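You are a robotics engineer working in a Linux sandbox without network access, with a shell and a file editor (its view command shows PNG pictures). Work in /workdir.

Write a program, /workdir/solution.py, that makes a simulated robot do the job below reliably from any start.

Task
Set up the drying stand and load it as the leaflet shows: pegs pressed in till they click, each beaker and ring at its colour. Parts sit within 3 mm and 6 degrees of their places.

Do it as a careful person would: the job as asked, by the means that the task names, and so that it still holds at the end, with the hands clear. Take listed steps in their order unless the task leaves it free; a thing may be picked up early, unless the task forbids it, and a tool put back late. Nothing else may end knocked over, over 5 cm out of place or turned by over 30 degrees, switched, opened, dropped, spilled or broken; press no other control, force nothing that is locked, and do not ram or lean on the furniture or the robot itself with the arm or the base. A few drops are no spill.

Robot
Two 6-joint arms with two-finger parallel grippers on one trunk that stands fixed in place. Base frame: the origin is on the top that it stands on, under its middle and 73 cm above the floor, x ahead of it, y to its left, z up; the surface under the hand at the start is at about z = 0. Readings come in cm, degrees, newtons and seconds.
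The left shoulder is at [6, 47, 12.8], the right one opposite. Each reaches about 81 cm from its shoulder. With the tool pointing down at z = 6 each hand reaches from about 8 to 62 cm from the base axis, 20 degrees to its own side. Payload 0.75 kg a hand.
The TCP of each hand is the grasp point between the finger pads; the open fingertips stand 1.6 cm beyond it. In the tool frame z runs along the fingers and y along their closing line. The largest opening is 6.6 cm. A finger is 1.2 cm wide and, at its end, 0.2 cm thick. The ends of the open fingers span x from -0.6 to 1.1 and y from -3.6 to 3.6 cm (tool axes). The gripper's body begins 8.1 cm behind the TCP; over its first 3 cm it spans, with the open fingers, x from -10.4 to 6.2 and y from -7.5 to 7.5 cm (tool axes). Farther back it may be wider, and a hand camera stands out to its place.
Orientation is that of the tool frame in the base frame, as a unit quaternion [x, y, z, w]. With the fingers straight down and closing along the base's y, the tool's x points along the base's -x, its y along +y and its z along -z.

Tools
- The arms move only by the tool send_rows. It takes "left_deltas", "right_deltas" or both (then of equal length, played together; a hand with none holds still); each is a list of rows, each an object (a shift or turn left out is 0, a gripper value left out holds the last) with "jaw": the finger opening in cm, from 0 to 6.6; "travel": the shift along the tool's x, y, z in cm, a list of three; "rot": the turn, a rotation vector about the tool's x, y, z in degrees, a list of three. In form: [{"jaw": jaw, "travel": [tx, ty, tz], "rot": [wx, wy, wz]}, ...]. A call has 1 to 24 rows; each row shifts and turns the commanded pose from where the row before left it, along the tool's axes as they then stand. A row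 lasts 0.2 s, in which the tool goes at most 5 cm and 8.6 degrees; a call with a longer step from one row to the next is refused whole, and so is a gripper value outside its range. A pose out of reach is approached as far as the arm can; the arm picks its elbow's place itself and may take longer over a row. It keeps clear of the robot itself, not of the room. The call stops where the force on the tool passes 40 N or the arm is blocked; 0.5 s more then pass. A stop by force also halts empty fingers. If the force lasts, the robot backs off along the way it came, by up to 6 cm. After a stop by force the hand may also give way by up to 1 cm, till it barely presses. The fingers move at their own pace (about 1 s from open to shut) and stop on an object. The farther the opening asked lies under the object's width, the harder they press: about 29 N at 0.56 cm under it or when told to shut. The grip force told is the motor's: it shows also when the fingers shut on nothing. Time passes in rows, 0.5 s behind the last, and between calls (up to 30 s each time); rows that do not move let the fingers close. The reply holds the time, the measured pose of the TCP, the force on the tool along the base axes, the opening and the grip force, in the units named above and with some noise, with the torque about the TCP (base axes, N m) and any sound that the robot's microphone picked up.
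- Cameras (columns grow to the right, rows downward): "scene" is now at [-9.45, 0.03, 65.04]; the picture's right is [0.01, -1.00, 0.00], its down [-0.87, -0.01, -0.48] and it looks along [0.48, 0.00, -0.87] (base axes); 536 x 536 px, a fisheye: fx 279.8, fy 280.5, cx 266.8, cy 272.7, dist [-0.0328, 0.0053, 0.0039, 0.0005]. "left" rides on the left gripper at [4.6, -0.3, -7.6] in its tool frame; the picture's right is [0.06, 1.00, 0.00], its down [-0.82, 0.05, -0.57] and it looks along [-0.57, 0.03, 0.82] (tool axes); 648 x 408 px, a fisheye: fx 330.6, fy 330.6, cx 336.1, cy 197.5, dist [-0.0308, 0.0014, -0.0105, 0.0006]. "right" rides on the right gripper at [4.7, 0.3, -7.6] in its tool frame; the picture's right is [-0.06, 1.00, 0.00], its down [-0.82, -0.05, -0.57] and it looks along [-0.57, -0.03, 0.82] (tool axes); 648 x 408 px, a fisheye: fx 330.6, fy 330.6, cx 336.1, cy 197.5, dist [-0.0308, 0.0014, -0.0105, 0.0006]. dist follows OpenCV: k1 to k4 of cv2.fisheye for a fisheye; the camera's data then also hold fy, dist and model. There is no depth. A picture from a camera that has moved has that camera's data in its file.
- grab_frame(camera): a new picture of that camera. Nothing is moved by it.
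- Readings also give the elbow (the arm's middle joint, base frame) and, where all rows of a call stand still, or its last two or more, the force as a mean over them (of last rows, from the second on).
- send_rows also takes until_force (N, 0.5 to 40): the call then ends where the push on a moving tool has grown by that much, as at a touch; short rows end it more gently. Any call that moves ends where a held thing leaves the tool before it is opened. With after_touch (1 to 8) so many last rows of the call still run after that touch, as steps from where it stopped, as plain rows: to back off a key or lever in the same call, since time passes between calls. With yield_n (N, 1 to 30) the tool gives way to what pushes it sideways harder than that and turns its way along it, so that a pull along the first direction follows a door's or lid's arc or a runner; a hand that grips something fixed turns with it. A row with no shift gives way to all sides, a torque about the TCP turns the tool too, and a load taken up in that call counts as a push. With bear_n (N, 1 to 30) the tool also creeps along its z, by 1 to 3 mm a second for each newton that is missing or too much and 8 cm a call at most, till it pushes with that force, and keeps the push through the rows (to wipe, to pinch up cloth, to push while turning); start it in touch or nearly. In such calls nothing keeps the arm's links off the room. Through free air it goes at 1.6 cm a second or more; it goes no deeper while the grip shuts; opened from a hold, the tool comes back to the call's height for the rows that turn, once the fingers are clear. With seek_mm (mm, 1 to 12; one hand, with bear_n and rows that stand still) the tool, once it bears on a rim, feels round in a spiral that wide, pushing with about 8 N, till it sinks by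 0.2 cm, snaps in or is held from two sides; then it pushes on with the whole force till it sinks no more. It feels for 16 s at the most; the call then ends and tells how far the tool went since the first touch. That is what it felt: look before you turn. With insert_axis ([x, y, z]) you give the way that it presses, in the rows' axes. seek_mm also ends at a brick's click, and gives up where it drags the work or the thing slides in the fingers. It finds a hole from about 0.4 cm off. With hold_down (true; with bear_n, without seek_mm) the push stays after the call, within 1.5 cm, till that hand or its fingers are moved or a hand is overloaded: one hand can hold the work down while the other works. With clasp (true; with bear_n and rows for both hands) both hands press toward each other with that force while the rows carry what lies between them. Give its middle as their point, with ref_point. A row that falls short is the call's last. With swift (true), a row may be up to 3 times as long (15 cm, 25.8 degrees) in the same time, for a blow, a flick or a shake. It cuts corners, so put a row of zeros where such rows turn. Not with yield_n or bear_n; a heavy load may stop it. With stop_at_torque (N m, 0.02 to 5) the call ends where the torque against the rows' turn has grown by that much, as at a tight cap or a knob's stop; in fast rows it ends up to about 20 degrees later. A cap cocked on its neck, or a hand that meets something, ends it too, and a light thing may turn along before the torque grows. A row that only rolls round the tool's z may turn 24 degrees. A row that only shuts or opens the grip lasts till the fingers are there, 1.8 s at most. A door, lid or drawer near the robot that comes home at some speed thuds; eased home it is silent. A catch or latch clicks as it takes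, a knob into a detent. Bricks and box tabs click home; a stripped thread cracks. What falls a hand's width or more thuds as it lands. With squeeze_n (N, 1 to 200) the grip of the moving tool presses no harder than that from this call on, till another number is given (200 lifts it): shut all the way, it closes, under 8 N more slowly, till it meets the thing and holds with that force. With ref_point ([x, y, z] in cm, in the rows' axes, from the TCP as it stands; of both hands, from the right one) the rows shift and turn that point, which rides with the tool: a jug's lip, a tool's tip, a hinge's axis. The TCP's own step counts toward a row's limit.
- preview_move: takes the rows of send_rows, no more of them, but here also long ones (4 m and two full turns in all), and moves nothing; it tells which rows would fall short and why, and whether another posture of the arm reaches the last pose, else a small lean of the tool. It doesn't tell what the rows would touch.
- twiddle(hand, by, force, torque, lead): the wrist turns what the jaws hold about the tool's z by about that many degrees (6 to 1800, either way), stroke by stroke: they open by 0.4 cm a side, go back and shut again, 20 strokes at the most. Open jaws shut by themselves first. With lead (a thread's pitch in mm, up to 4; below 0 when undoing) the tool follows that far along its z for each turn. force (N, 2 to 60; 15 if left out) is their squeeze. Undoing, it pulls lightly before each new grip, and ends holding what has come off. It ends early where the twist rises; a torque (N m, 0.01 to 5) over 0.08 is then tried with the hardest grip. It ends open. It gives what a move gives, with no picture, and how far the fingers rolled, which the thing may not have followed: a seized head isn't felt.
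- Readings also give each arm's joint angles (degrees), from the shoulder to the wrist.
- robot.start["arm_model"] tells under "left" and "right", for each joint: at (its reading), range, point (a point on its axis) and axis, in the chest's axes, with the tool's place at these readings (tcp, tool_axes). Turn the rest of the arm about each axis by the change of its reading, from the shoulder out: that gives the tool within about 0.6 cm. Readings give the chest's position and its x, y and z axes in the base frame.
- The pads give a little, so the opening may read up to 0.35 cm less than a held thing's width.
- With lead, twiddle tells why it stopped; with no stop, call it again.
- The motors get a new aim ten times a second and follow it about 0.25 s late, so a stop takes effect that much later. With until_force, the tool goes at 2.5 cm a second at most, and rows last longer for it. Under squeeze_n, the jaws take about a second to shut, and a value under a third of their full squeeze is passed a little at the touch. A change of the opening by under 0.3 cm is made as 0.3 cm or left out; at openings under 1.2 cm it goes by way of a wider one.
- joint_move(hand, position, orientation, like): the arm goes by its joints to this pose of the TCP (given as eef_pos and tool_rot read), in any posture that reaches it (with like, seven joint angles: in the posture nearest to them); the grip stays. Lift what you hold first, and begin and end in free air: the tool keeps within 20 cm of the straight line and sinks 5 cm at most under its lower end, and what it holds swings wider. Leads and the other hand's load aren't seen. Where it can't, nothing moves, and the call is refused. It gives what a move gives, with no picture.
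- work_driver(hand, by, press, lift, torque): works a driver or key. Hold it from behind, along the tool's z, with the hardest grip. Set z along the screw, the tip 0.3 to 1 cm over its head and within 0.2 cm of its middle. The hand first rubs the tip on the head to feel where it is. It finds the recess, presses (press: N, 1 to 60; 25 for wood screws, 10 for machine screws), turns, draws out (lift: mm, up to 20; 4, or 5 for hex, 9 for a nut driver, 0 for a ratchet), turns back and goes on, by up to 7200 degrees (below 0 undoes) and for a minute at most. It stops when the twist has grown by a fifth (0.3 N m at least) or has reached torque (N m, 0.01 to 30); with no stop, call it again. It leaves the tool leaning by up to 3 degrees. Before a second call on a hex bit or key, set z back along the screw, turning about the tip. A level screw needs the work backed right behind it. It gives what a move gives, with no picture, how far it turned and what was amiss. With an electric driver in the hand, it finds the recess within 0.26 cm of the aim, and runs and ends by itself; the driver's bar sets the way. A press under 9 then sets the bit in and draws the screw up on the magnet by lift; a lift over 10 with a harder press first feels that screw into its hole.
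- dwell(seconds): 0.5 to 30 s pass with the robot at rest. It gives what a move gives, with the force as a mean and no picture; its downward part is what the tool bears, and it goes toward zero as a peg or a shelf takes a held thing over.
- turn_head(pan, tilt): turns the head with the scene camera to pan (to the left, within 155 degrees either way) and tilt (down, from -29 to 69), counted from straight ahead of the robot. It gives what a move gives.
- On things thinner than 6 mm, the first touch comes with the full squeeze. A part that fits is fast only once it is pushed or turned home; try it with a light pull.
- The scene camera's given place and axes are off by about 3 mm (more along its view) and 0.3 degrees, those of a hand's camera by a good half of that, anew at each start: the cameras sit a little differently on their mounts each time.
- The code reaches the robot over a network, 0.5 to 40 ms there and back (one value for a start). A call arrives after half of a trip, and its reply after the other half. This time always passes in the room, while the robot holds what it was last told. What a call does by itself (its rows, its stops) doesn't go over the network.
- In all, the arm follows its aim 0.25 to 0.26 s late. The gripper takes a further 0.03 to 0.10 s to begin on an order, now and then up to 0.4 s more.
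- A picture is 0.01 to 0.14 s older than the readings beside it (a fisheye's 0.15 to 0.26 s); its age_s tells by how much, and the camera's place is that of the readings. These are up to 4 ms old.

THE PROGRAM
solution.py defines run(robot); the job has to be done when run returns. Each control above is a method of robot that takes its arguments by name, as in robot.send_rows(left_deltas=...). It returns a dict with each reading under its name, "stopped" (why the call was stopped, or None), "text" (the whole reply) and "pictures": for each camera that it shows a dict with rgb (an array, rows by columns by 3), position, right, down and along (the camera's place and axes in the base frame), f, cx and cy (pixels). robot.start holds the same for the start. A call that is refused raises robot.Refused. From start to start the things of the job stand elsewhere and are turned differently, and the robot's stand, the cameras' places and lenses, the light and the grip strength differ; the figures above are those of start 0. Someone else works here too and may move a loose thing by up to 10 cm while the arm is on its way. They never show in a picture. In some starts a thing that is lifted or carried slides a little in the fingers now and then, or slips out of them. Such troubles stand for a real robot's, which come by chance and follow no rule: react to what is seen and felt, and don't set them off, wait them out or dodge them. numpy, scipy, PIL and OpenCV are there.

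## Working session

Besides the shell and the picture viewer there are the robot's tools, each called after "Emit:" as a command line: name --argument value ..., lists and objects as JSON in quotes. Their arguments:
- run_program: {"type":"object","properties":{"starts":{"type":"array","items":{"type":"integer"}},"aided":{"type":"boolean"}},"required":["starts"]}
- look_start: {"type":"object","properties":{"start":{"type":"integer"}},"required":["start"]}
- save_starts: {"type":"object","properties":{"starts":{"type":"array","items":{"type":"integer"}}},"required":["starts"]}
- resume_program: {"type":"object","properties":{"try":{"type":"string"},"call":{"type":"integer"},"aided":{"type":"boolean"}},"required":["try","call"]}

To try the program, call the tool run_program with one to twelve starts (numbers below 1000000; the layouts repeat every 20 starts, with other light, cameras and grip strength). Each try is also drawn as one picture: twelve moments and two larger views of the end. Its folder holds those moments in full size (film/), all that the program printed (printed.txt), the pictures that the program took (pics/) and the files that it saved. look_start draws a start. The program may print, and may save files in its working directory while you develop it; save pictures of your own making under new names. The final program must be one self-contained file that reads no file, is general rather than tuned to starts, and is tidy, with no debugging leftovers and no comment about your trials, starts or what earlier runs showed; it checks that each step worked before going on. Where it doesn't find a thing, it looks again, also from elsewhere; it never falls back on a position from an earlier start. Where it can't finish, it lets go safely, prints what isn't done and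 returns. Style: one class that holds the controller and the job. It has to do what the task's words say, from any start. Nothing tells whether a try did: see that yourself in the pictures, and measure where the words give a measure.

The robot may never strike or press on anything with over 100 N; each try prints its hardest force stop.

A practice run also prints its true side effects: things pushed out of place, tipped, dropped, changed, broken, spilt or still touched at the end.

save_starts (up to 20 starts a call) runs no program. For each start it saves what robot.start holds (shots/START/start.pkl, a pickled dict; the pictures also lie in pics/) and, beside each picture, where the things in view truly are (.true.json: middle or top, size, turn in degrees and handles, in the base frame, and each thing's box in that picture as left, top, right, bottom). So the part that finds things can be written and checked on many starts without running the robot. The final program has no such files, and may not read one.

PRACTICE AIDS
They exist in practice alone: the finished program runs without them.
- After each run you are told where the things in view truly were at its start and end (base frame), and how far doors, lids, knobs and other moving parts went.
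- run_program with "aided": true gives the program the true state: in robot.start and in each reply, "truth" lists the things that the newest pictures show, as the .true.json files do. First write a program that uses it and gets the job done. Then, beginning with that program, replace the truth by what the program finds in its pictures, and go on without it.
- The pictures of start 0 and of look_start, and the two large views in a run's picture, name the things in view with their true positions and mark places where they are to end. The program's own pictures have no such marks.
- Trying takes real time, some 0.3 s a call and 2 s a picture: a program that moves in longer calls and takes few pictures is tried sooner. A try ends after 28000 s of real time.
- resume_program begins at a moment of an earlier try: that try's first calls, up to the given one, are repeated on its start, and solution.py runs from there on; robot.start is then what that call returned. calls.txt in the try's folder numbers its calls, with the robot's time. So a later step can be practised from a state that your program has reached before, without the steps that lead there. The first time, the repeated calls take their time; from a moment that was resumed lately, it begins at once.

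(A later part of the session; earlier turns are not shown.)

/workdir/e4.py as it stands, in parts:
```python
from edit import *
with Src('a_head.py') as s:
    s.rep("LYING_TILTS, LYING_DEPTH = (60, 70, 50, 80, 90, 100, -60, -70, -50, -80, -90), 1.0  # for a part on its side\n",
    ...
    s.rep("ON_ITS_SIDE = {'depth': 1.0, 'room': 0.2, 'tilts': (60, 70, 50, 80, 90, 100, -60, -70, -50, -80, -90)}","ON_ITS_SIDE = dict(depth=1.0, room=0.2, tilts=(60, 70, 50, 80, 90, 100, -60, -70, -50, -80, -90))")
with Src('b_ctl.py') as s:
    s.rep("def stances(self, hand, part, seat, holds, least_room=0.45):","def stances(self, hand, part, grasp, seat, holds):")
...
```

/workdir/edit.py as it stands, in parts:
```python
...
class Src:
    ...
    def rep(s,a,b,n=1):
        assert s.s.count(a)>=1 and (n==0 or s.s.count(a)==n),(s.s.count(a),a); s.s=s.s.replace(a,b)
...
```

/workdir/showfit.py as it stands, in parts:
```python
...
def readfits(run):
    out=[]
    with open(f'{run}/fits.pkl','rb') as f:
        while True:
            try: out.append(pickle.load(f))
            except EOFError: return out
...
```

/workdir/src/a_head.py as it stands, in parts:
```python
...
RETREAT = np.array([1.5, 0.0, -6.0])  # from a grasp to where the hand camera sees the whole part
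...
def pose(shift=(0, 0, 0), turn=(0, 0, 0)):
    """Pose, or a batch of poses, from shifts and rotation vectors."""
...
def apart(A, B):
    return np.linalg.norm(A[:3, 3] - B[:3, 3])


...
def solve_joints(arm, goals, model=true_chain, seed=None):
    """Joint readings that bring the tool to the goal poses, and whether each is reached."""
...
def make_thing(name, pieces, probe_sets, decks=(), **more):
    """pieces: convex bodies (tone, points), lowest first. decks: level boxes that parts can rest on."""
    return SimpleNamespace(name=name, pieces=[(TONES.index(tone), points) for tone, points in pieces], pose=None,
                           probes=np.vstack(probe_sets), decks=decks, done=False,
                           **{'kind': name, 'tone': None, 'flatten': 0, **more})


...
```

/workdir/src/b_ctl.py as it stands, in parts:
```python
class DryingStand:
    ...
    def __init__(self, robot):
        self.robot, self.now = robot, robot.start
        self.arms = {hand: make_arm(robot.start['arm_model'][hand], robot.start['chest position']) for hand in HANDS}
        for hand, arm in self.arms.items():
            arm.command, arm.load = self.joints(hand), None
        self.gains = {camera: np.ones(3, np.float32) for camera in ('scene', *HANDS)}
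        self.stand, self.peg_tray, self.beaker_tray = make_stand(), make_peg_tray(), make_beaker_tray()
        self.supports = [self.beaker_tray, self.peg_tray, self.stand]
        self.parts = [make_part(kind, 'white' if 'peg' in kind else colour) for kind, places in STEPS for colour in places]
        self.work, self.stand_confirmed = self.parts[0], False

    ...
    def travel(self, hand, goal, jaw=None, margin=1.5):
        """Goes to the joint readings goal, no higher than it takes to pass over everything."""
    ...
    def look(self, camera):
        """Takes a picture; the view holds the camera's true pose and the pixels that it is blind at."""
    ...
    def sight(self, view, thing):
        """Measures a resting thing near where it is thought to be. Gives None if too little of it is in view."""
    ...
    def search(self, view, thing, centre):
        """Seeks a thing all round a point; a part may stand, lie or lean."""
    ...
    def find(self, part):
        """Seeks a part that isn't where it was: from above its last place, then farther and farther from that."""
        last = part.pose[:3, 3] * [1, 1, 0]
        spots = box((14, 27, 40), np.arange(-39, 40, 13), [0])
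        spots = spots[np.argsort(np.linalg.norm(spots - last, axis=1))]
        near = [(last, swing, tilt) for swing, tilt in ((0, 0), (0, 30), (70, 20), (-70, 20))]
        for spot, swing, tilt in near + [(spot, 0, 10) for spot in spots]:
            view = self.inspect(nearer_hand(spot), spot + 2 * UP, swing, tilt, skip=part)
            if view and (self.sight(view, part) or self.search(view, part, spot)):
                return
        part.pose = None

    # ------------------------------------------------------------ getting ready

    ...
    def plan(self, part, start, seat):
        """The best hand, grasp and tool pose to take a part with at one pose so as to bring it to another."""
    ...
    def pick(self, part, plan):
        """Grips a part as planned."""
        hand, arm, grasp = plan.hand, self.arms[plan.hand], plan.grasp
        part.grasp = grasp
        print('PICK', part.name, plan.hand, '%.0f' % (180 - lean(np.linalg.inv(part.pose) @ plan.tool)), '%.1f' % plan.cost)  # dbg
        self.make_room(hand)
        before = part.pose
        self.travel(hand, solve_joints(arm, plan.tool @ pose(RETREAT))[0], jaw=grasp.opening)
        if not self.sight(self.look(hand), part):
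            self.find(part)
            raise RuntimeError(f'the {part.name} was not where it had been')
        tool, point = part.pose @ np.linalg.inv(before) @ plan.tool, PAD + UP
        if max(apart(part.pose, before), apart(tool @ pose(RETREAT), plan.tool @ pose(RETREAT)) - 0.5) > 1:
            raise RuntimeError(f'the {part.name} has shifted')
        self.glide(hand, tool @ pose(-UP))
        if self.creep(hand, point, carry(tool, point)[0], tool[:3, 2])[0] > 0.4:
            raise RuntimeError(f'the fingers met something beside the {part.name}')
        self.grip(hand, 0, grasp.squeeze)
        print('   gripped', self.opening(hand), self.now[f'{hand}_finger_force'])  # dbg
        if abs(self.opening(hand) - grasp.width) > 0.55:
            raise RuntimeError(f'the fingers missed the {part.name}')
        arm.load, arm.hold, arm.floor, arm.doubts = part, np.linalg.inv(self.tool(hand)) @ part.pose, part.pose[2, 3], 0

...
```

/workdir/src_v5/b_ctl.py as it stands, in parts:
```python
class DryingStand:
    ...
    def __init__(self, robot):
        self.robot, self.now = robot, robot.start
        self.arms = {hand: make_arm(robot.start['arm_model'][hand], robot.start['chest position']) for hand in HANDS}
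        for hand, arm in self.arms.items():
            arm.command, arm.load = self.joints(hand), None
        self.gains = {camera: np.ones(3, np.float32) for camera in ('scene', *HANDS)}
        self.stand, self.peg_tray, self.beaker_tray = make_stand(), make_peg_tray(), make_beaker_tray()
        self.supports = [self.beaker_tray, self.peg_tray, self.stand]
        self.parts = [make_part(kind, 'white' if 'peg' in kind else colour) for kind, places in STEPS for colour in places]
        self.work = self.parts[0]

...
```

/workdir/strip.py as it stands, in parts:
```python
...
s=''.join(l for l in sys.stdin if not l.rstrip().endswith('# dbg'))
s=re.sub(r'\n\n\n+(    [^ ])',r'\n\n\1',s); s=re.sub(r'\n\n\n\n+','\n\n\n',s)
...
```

Emit:
run_program --starts '[60,61,62,63,65,66,68,69]' --aided true

```text
start 60: the program ran to its end; ended at 653 s after 240 calls; force stops 0; side effects: none; picture: runs/021_start60/film.png
truly, at the start (base frame, cm): stone drying stand base middle [26.1, -1.3, 2.7], turned 148.0 degrees; pink beaker middle [37.1, 19.0, 4.6], turned -90.0 degrees; pink beaker ring middle [28.8, 26.7, 1.5], turned -90.0 degrees; yellow beaker middle [37.2, 34.2, 4.6], turned -90.0 degrees; yellow beaker ring middle [28.7, 19.5, 1.5], turned -90.0 degrees; blue beaker middle [37.2, 26.6, 4.6], turned -90.0 degrees; blue beaker ring middle [28.8, 33.9, 1.5], turned -90.0 degrees; small green brush middle [25.6, -28.2, 6.8], turned -90.0 degrees; long drying peg middle [38.6, -21.6, 4.8], turned -90.0 degrees; short drying peg middle [32.6, -21.7, 3.6], turned -90.0 degrees; long drying peg middle [38.6, -28.1, 4.8], turned -90.0 degrees; short drying peg middle [32.6, -28.2, 3.6], turned -90.0 degrees; long drying peg middle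 [38.6, -34.6, 4.8], turned -90.0 degrees; short drying peg middle [32.6, -34.7, 3.6], turned -90.0 degrees; white beaker tray middle [33.0, 26.6, 0.7], turned -90.0 degrees; teal peg tray middle [32.6, -28.2, 1.7], turned -90.0 degrees
truly, at the end (base frame, cm): stone drying stand base middle [26.1, -1.3, 2.7], turned 148.0 degrees; pink beaker middle [37.1, 19.0, 4.6], turned -90.0 degrees; pink beaker ring middle [28.8, 26.7, 1.5], turned -90.0 degrees; yellow beaker middle [37.2, 34.2, 4.6], turned -90.0 degrees; yellow beaker ring middle [28.7, 19.5, 1.5], turned -90.0 degrees; blue beaker middle [37.2, 26.6, 4.6], turned -90.0 degrees; blue beaker ring middle [28.8, 33.9, 1.5], turned -90.0 degrees; small green brush middle [25.3, -28.4, 6.8], turned -90.0 degrees; long drying peg middle [20.2, -1.4, 4.9], turned -54.0 degrees; short drying peg middle [27.5, -28.2, 1.8], turned -128.0 degrees; long drying peg middle [26.6, -5.5, 4.9], turned -66.0 degrees; short drying peg middle [32.3, -28.4, 3.6], turned -90.0 degrees; long drying peg middle [33.0, -9.6, 4.9], turned -62.0 degrees; short drying peg middle [32.4, -34.8, 3.6], turned -90.0 degrees; teal peg tray middle [32.3, -28.4, 1.7], turned -90.0 degrees; white beaker tray middle [33.0, 26.6, 0.7], turned -90.0 degrees
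The drops {'short peg': [0, 0.0], 'brush': [0, 0.0]}
Setback: DROPPED short peg at [ 33.68 -21.25  11.42]
Setback: the short peg was not where it had been
Setback: the short peg was not where it had been
Setback: no hand can take the short peg as it lies
Setback: the short peg was not where it had been
Setback: no hand can take the short peg as it lies
Setback: no hand can take the short peg as it lies
Setback: the short peg was not where it had been
Setback: the short peg was not where it had been
Setback: the short peg was not where it had been
Setback: the short peg was not where it had been
Setback: the short peg was not where it had been
Setback: the short peg was not where it had been
Setback: the short peg was not where it had been
Giving up: the short peg could not be brought to its place
Not in its place: short peg, short peg, short peg, pink beaker, yellow beaker, blue beaker, pink ring, yellow ring, blue ring, brush
The try took 1048 s, cpu 360 s

start 61: the program ran to its end; ended at 780 s after 652 calls; force stops 0; side effects: none; picture: runs/021_start61/film.png
truly, at the start (base frame, cm): stone drying stand base middle [30.5, 1.2, 2.7], turned -25.0 degrees; pink beaker middle [37.4, 20.2, 4.6], turned -90.0 degrees; pink beaker ring middle [28.9, 27.7, 1.5], turned -90.0 degrees; yellow beaker middle [37.3, 35.4, 4.6], turned -90.0 degrees; yellow beaker ring middle [28.9, 20.5, 1.5], turned -90.0 degrees; blue beaker middle [37.3, 27.8, 4.6], turned -90.0 degrees; blue beaker ring middle [28.9, 34.9, 1.5], turned -90.0 degrees; small green brush middle [25.5, -28.5, 6.8], turned -86.0 degrees; long drying peg middle [38.1, -21.1, 4.8], turned -86.0 degrees; short drying peg middle [32.1, -21.6, 3.6], turned -86.0 degrees; long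 drying peg middle [38.5, -27.6, 4.8], turned -86.0 degrees; short drying peg middle [32.5, -28.0, 3.6], turned -86.0 degrees; long drying peg middle [39.0, -34.1, 4.8], turned -86.0 degrees; short drying peg middle [33.0, -34.5, 3.6], turned -86.0 degrees; teal peg tray middle [32.5, -28.0, 1.7], turned -86.0 degrees; white beaker tray middle [33.1, 27.7, 0.7], turned -90.0 degrees
truly, at the end (base frame, cm): stone drying stand base middle [30.5, 1.2, 2.7], turned -25.0 degrees; pink beaker middle [22.6, 8.4, 5.9], turned -114.0 degrees; pink beaker ring middle [19.7, 2.1, 2.8], turned -24.0 degrees; yellow beaker middle [29.5, 5.2, 5.9], turned -112.0 degrees; yellow beaker ring middle [26.5, -1.2, 2.8], turned -4.0 degrees; blue beaker middle [36.4, 2.0, 5.9], turned -104.0 degrees; blue beaker ring middle [33.3, -4.3, 2.8], turned -25.0 degrees; small green brush middle [40.8, -3.6, 8.1], turned -96.0 degrees; short drying peg middle [26.5, -1.1, 3.7], turned -66.0 degrees; short drying peg middle [33.4, -4.4, 3.7], turned -76.0 degrees; short drying peg middle [19.6, 2.1, 3.7], turned -36.0 degrees; teal peg tray middle [31.8, -28.4, 1.7], turned -85.0 degrees; white beaker tray middle [33.1, 27.7, 0.7], turned -90.0 degrees; yellow t-shirt middle [38.3, 53.5, 1.1], its own corners (two of the hem, then the upper outer ends) [[49.3, 56.3, 1.3], [49.2, 48.7, 0.8], [41.3, 46.9, 0.9], [41.3, 59.8, 1.1]], the middle of its top edge [49.5, 54.0, 0.9], 28% lying open
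The drops {'long peg': [2, 0.0], 'brush': [0, 0.8148524262518406]}
Setback: DROPPED long peg at [ 38.27 -21.41   8.61]
Setback: the yellow beaker was not where it had been
Setback: DROPPED brush at [35.68 -8.12  5.62]
The drying stand is set up and loaded.
The try took 1249 s, cpu 131 s

start 62: the program ran to its end; ended at 743 s after 648 calls; force stops 0; side effects: none; picture: runs/021_start62/film.png
truly, at the start (base frame, cm): stone drying stand base middle [35.6, 0.2, 2.7], turned 85.0 degrees; pink beaker middle [37.2, 21.9, 4.6], turned -90.0 degrees; pink beaker ring middle [28.8, 29.5, 1.5], turned -90.0 degrees; yellow beaker middle [37.2, 37.1, 4.6], turned -90.0 degrees; yellow beaker ring middle [28.8, 22.3, 1.5], turned -90.0 degrees; blue beaker middle [37.2, 29.5, 4.6], turned -90.0 degrees; blue beaker ring middle [28.8, 36.7, 1.5], turned -90.0 degrees; small green brush middle [24.6, -27.2, 6.8], turned -92.0 degrees; long drying peg middle [37.8, -21.2, 4.8], turned -92.0 degrees; short drying peg middle [31.8, -21.0, 3.6], turned -92.0 degrees; long drying peg middle [37.6, -27.7, 4.8], turned -92.0 degrees; short drying peg middle [31.6, -27.5, 3.6], turned -92.0 degrees; long drying peg middle [37.3, -34.2, 4.8], turned -92.0 degrees; short drying peg middle [31.3, -34.0, 3.6], turned -92.0 degrees; teal peg tray middle [31.6, -27.5, 1.7], turned -92.0 degrees; white beaker tray middle [33.0, 29.5, 0.7], turned -90.0 degrees
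truly, at the end (base frame, cm): stone drying stand base middle [35.6, 0.2, 2.7], turned 85.0 degrees; pink beaker middle [31.7, -9.7, 5.9], turned 178.0 degrees; pink beaker ring middle [38.4, -10.2, 2.8], turned -65.0 degrees; yellow beaker middle [32.2, -2.2, 5.9], turned -126.0 degrees; yellow beaker ring middle [39.3, -2.7, 2.8], turned -66.0 degrees; blue beaker middle [32.9, 5.4, 5.9], turned -104.0 degrees; blue beaker ring middle [39.8, 4.8, 2.8], turned -47.0 degrees; small green brush middle [36.5, 11.4, 8.1], turned 48.0 degrees; short drying peg middle [39.2, -2.7, 3.7], turned -84.0 degrees; short drying peg middle [38.5, -10.3, 3.7], turned -76.0 degrees; short drying peg middle [39.8, 4.8, 3.7], turned -72.0 degrees; teal peg tray middle [30.8, -28.1, 1.7], turned -92.0 degrees; white beaker tray middle [33.0, 29.5, 0.7], turned -90.0 degrees; yellow t-shirt middle [38.3, 53.5, 1.1], its own corners (two of the hem, then the upper outer ends) [[49.3, 56.3, 1.3], [49.2, 48.7, 0.8], [41.3, 46.9, 0.9], [41.3, 59.8, 1.1]], the middle of its top edge [49.5, 54.0, 0.9], 28% lying open
The drops {'long peg': [1, 0.0], 'beaker': [0, 0.6660264051882617]}
Setback: the long peg did not go into its place
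Setback: DROPPED long peg at [33.15  5.74  5.22]
Setback: DROPPED pink beaker at [37.64  1.45 10.4 ]
Setback: the pink beaker has shifted
The drying stand is set up and loaded.
The try took 1092 s, cpu 49 s

start 63: the program ran to its end; ended at 732 s after 656 calls; force stops 0; side effects: none; picture: runs/021_start63/film.png
truly, at the start (base frame, cm): stone drying stand base middle [28.9, 2.8, 2.7], turned 164.0 degrees; pink beaker middle [37.2, 22.5, 4.6], turned -94.0 degrees; pink beaker ring middle [29.3, 30.6, 1.5], turned -94.0 degrees; yellow beaker middle [38.1, 37.7, 4.6], turned -94.0 degrees; yellow beaker ring middle [28.8, 23.5, 1.5], turned -94.0 degrees; blue beaker middle [37.7, 30.1, 4.6], turned -94.0 degrees; blue beaker ring middle [29.7, 37.8, 1.5], turned -94.0 degrees; small green brush middle [26.4, -28.3, 6.8], turned -81.0 degrees; long drying peg middle [38.3, -19.9, 4.8], turned -81.0 degrees; short drying peg middle [32.3, -20.8, 3.6], turned -81.0 degrees; long drying peg middle [39.2, -26.4, 4.8], turned -81.0 degrees; short drying peg middle [33.3, -27.3, 3.6], turned -81.0 degrees; long drying peg middle [40.2, -32.8, 4.8], turned -81.0 degrees; short drying peg middle [34.3, -33.7, 3.6], turned -81.0 degrees; teal peg tray middle [33.3, -27.3, 1.7], turned -81.0 degrees; white beaker tray middle [33.5, 30.4, 0.7], turned -94.0 degrees
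truly, at the end (base frame, cm): stone drying stand base middle [28.9, 2.8, 2.7], turned 164.0 degrees; pink beaker middle [37.9, -3.1, 5.9], turned -97.0 degrees; pink beaker ring middle [39.8, 3.7, 2.8], turned -120.0 degrees; yellow beaker middle [30.6, -1.1, 5.9], turned -131.0 degrees; yellow beaker ring middle [32.5, 5.7, 2.8], turned -95.0 degrees; blue beaker middle [23.3, 1.1, 5.9], turned -110.0 degrees; blue beaker ring middle [25.1, 7.8, 2.8], turned -110.0 degrees; small green brush middle [18.1, 6.0, 8.1], turned 159.0 degrees; short drying peg middle [25.2, 7.9, 3.7], turned -91.0 degrees; short drying peg middle [39.8, 3.7, 3.7], turned 158.0 degrees; short drying peg middle [32.5, 5.8, 3.7], turned -68.0 degrees; white beaker tray middle [33.5, 30.4, 0.7], turned -94.0 degrees; teal peg tray middle [32.6, -27.5, 1.7], turned -81.0 degrees; yellow t-shirt middle [38.3, 53.5, 1.1], its own corners (two of the hem, then the upper outer ends) [[49.3, 56.3, 1.3], [49.2, 48.7, 0.8], [41.3, 46.9, 0.9], [41.3, 59.8, 1.1]], the middle of its top edge [49.5, 54.0, 0.9], 28% lying open
The drops {'short peg': [1, 0.5759947339441676], 'beaker': [0, 0.24108672801779008]}
Setback: the long peg did not go into its place
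Setback: DROPPED short peg at [40.3  -9.74 12.99]
Setback: DROPPED pink beaker at [39.8  16.62 10.44]
The drying stand is set up and loaded.
The try took 1054 s, cpu 37 s

start 65: the program ran to its end; ended at 719 s after 573 calls; force stops 0; side effects: none; picture: runs/021_start65/film.png
truly, at the start (base frame, cm): stone drying stand base middle [34.8, -4.5, 2.7], turned -174.0 degrees; pink beaker middle [37.7, 21.2, 4.6], turned -88.0 degrees; pink beaker ring middle [29.0, 28.4, 1.5], turned -88.0 degrees; yellow beaker middle [37.1, 36.3, 4.6], turned -88.0 degrees; yellow beaker ring middle [29.3, 21.2, 1.5], turned -88.0 degrees; blue beaker middle [37.4, 28.7, 4.6], turned -88.0 degrees; blue beaker ring middle [28.8, 35.6, 1.5], turned -88.0 degrees; small green brush middle [25.8, -27.5, 6.8], turned -97.0 degrees; long drying peg middle [39.4, -22.5, 4.8], turned -97.0 degrees; short drying peg middle [33.5, -21.8, 3.6], turned -97.0 degrees; long drying peg middle [38.7, -29.0, 4.8], turned -97.0 degrees; short drying peg middle [32.7, -28.3, 3.6], turned -97.0 degrees; long drying peg middle [37.9, -35.4, 4.8], turned -97.0 degrees; short drying peg middle [32.0, -34.7, 3.6], turned -97.0 degrees; teal peg tray middle [32.7, -28.3, 1.7], turned -97.0 degrees; white beaker tray middle [33.2, 28.6, 0.7], turned -88.0 degrees
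truly, at the end (base frame, cm): stone drying stand base middle [34.8, -4.5, 2.7], turned -174.0 degrees; pink beaker middle [45.3, -6.6, 5.9], turned 10.0 degrees; pink beaker ring middle [44.6, 0.5, 2.8], turned -90.0 degrees; yellow beaker middle [37.7, -7.4, 5.9], turned -104.0 degrees; yellow beaker ring middle [37.1, -0.3, 2.8], turned -92.0 degrees; blue beaker middle [30.3, -8.2, 5.9], turned -78.0 degrees; blue beaker ring middle [29.3, -1.2, 2.8], turned -107.0 degrees; small green brush middle [23.6, -5.8, 8.1], turned 147.0 degrees; short drying peg middle [37.0, -0.4, 3.7], turned -108.0 degrees; short drying peg middle [29.4, -1.3, 3.7], turned -76.0 degrees; short drying peg middle [44.6, 0.4, 3.7], turned -110.0 degrees; teal peg tray middle [31.9, -28.6, 1.7], turned -97.0 degrees; white beaker tray middle [33.2, 28.6, 0.7], turned -88.0 degrees; yellow t-shirt middle [38.3, 53.5, 1.1], its own corners (two of the hem, then the upper outer ends) [[49.3, 56.3, 1.3], [49.2, 48.7, 0.8], [41.3, 46.9, 0.9], [41.2, 59.8, 1.1]], the middle of its top edge [49.5, 54.0, 0.9], 28% lying open
The drops {'long peg': [1, 0.8328756064174527], 'beaker': [0, 0.19869511063305434]}
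Setback: DROPPED long peg at [ 32.5  -10.43   5.34]
Setback: DROPPED blue beaker at [39.96 21.81 12.51]
Setback: the blue beaker has shifted
Setback: the blue ring was not where it had been
The drying stand is set up and loaded.
The try took 1130 s, cpu 139 s

start 66: the program ran to its end; ended at 798 s after 684 calls; force stops 0; side effects: none; picture: runs/021_start66/film.png
truly, at the start (base frame, cm): stone drying stand base middle [29.8, -1.0, 2.7], turned 35.0 degrees; pink beaker middle [38.6, 20.4, 4.6], turned -89.0 degrees; pink beaker ring middle [30.1, 27.8, 1.5], turned -89.0 degrees; yellow beaker middle [38.4, 35.6, 4.6], turned -89.0 degrees; yellow beaker ring middle [30.2, 20.6, 1.5], turned -89.0 degrees; blue beaker middle [38.5, 28.0, 4.6], turned -89.0 degrees; blue beaker ring middle [30.0, 35.0, 1.5], turned -89.0 degrees; small green brush middle [27.0, -28.5, 6.8], turned -90.0 degrees; long drying peg middle [40.0, -22.0, 4.8], turned -90.0 degrees; short drying peg middle [34.0, -22.0, 3.6], turned -90.0 degrees; long drying peg middle [40.0, -28.5, 4.8], turned -90.0 degrees; short drying peg middle [34.0, -28.5, 3.6], turned -90.0 degrees; long drying peg middle [40.0, -35.0, 4.8], turned -90.0 degrees; short drying peg middle [34.0, -35.0, 3.6], turned -90.0 degrees; white beaker tray middle [34.3, 27.9, 0.7], turned -89.0 degrees; teal peg tray middle [34.0, -28.5, 1.7], turned -90.0 degrees
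truly, at the end (base frame, cm): stone drying stand base middle [29.8, -1.0, 2.7], turned 35.0 degrees; pink beaker middle [19.6, -4.1, 5.9], turned -110.0 degrees; pink beaker ring middle [23.6, -9.9, 2.8], turned -123.0 degrees; yellow beaker middle [25.9, 0.1, 5.9], turned -150.0 degrees; yellow beaker ring middle [29.7, -5.6, 2.8], turned -128.0 degrees; blue beaker middle [32.0, 4.6, 5.9], turned -144.0 degrees; blue beaker ring middle [36.0, -1.4, 2.8], turned 116.0 degrees; small green brush middle [39.1, 5.5, 8.1], turned -175.0 degrees; short drying peg middle [36.1, -1.2, 3.7], turned -72.0 degrees; short drying peg middle [23.6, -9.9, 3.7], turned -68.0 degrees; short drying peg middle [29.8, -5.6, 3.7], turned -40.0 degrees; white beaker tray middle [34.3, 27.9, 0.7], turned -89.0 degrees; teal peg tray middle [33.6, -28.7, 1.7], turned -90.0 degrees; yellow t-shirt middle [38.3, 53.5, 1.1], its own corners (two of the hem, then the upper outer ends) [[49.3, 56.3, 1.3], [49.2, 48.7, 0.8], [41.3, 46.9, 0.9], [41.3, 59.8, 1.1]], the middle of its top edge [49.5, 54.0, 0.9], 28% lying open
The drops {'long peg': [2, 0.19130095213258982], 'ring': [1, 0.18424132331739443]}
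Setback: DROPPED long peg at [ 39.38 -22.02   5.55]
Setback: the short peg did not go into its place
Setback: stopped in row 13 (right hand): the held thing left the tool; the commanded pose is now the measured one
Setback: DROPPED yellow ring at [32.17 16.05 12.78]
The drying stand is set up and loaded.
The try took 1155 s, cpu 49 s

start 68: the program ran to its end; ended at 923 s after 725 calls; force stops 0; side effects: none; picture: runs/021_start68/film.png
truly, at the start (base frame, cm): stone drying stand base middle [31.3, 4.6, 2.7], turned 165.0 degrees; pink beaker middle [37.3, 21.7, 4.6], turned -90.0 degrees; pink beaker ring middle [28.8, 29.2, 1.5], turned -90.0 degrees; yellow beaker middle [37.2, 36.9, 4.6], turned -90.0 degrees; yellow beaker ring middle [28.9, 22.0, 1.5], turned -90.0 degrees; blue beaker middle [37.2, 29.3, 4.6], turned -90.0 degrees; blue beaker ring middle [28.8, 36.4, 1.5], turned -90.0 degrees; small green brush middle [25.4, -27.2, 6.8], turned -96.0 degrees; long drying peg middle [39.0, -22.2, 4.8], turned -96.0 degrees; short drying peg middle [33.0, -21.5, 3.6], turned -96.0 degrees; long drying peg middle [38.3, -28.6, 4.8], turned -96.0 degrees; short drying peg middle [32.3, -28.0, 3.6], turned -96.0 degrees; long drying peg middle [37.5, -35.1, 4.8], turned -96.0 degrees; short drying peg middle [31.6, -34.4, 3.6], turned -96.0 degrees; white beaker tray middle [33.0, 29.3, 0.7], turned -90.0 degrees; drying stand leaflet middle [61.6, 2.1, 13.3], turned -88.0 degrees
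truly, at the end (base frame, cm): stone drying stand base middle [31.3, 4.6, 2.7], turned 165.0 degrees; pink beaker middle [40.4, -1.0, 5.9], turned -95.0 degrees; pink beaker ring middle [42.2, 5.6, 2.8], turned -114.0 degrees; yellow beaker middle [33.1, 0.7, 5.9], turned -128.0 degrees; yellow beaker ring middle [34.7, 7.6, 2.8], turned -94.0 degrees; blue beaker middle [25.6, 2.9, 5.9], turned -105.0 degrees; blue beaker ring middle [27.5, 9.6, 2.8], turned -124.0 degrees; small green brush middle [20.4, 7.5, 8.1], turned 142.0 degrees; short drying peg middle [34.8, 7.6, 3.7], turned 8.0 degrees; short drying peg middle [42.2, 5.7, 3.7], turned 141.0 degrees; short drying peg middle [27.5, 9.5, 3.7], turned -81.0 degrees; teal peg tray middle [31.6, -28.1, 1.7], turned -97.0 degrees; white beaker tray middle [33.0, 29.3, 0.7], turned -90.0 degrees; yellow t-shirt middle [38.3, 53.5, 1.1], its own corners (two of the hem, then the upper outer ends) [[49.3, 56.3, 1.3], [49.2, 48.7, 0.8], [41.3, 46.9, 0.9], [41.2, 59.8, 1.1]], the middle of its top edge [49.5, 54.0, 0.9], 28% lying open
The drops {'short peg': [1, 0.0], 'beaker': [2, 0.596883992138458]}
Setback: DROPPED short peg at [ 33.59 -20.59  11.57]
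Setback: no hand can take the short peg as it lies
Setback: the fingers met something beside the short peg
Setback: DROPPED yellow beaker at [40.09 16.23 11.35]
Setback: the yellow beaker has shifted
The drying stand is set up and loaded.
The try took 1369 s, cpu 134 s

start 69: the program ran to its end; ended at 752 s after 634 calls; force stops 0; side effects: none; picture: runs/021_start69/film.png
truly, at the start (base frame, cm): stone drying stand base middle [31.3, -3.4, 2.7], turned -14.0 degrees; pink beaker middle [37.0, 20.5, 4.6], turned -96.0 degrees; pink beaker ring middle [29.5, 29.0, 1.5], turned -96.0 degrees; yellow beaker middle [38.6, 35.6, 4.6], turned -96.0 degrees; yellow beaker ring middle [28.7, 21.8, 1.5], turned -96.0 degrees; blue beaker middle [37.8, 28.1, 4.6], turned -96.0 degrees; blue beaker ring middle [30.3, 36.1, 1.5], turned -96.0 degrees; small green brush middle [26.5, -28.3, 6.8], turned -88.0 degrees; long drying peg middle [39.2, -21.4, 4.8], turned -88.0 degrees; short drying peg middle [33.2, -21.6, 3.6], turned -88.0 degrees; long drying peg middle [39.5, -27.9, 4.8], turned -88.0 degrees; short drying peg middle [33.5, -28.1, 3.6], turned -88.0 degrees; long drying peg middle [39.7, -34.4, 4.8], turned -88.0 degrees; short drying peg middle [33.7, -34.6, 3.6], turned -88.0 degrees; teal peg tray middle [33.5, -28.1, 1.7], turned -88.0 degrees; white beaker tray middle [33.7, 28.5, 0.7], turned -96.0 degrees
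truly, at the end (base frame, cm): stone drying stand base middle [31.3, -3.4, 2.7], turned -14.0 degrees; pink beaker middle [22.1, 2.1, 5.9], turned -119.0 degrees; pink beaker ring middle [20.5, -4.8, 2.8], turned -136.0 degrees; yellow beaker middle [29.5, 0.3, 5.9], turned -129.0 degrees; yellow beaker ring middle [27.8, -6.5, 2.8], turned -100.0 degrees; blue beaker middle [36.8, -1.5, 5.9], turned -77.0 degrees; blue beaker ring middle [35.2, -8.4, 2.8], turned -149.0 degrees; small green brush middle [42.3, -6.1, 8.1], turned 57.0 degrees; short drying peg middle [20.5, -4.7, 3.7], turned -68.0 degrees; short drying peg middle [35.2, -8.3, 3.7], turned -86.0 degrees; short drying peg middle [27.9, -6.5, 3.7], turned -46.0 degrees; teal peg tray middle [32.9, -28.5, 1.7], turned -88.0 degrees; white beaker tray middle [33.7, 28.5, 0.7], turned -96.0 degrees; yellow t-shirt middle [38.3, 53.5, 1.1], its own corners (two of the hem, then the upper outer ends) [[49.3, 56.3, 1.3], [49.2, 48.7, 0.8], [41.3, 46.9, 0.9], [41.2, 59.8, 1.1]], the middle of its top edge [49.5, 54.0, 0.9], 28% lying open
The drops {'long peg': [2, 0.0], 'beaker': [2, 0.0]}
Setback: DROPPED long peg at [ 39.22 -34.33   8.42]
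Setback: stopped in row 7 (left hand): the held thing left the tool; the commanded pose is now the measured one
Setback: DROPPED yellow beaker at [37.97 35.76  9.13]
The drying stand is set up and loaded.
The try took 1084 s, cpu 52 s
```

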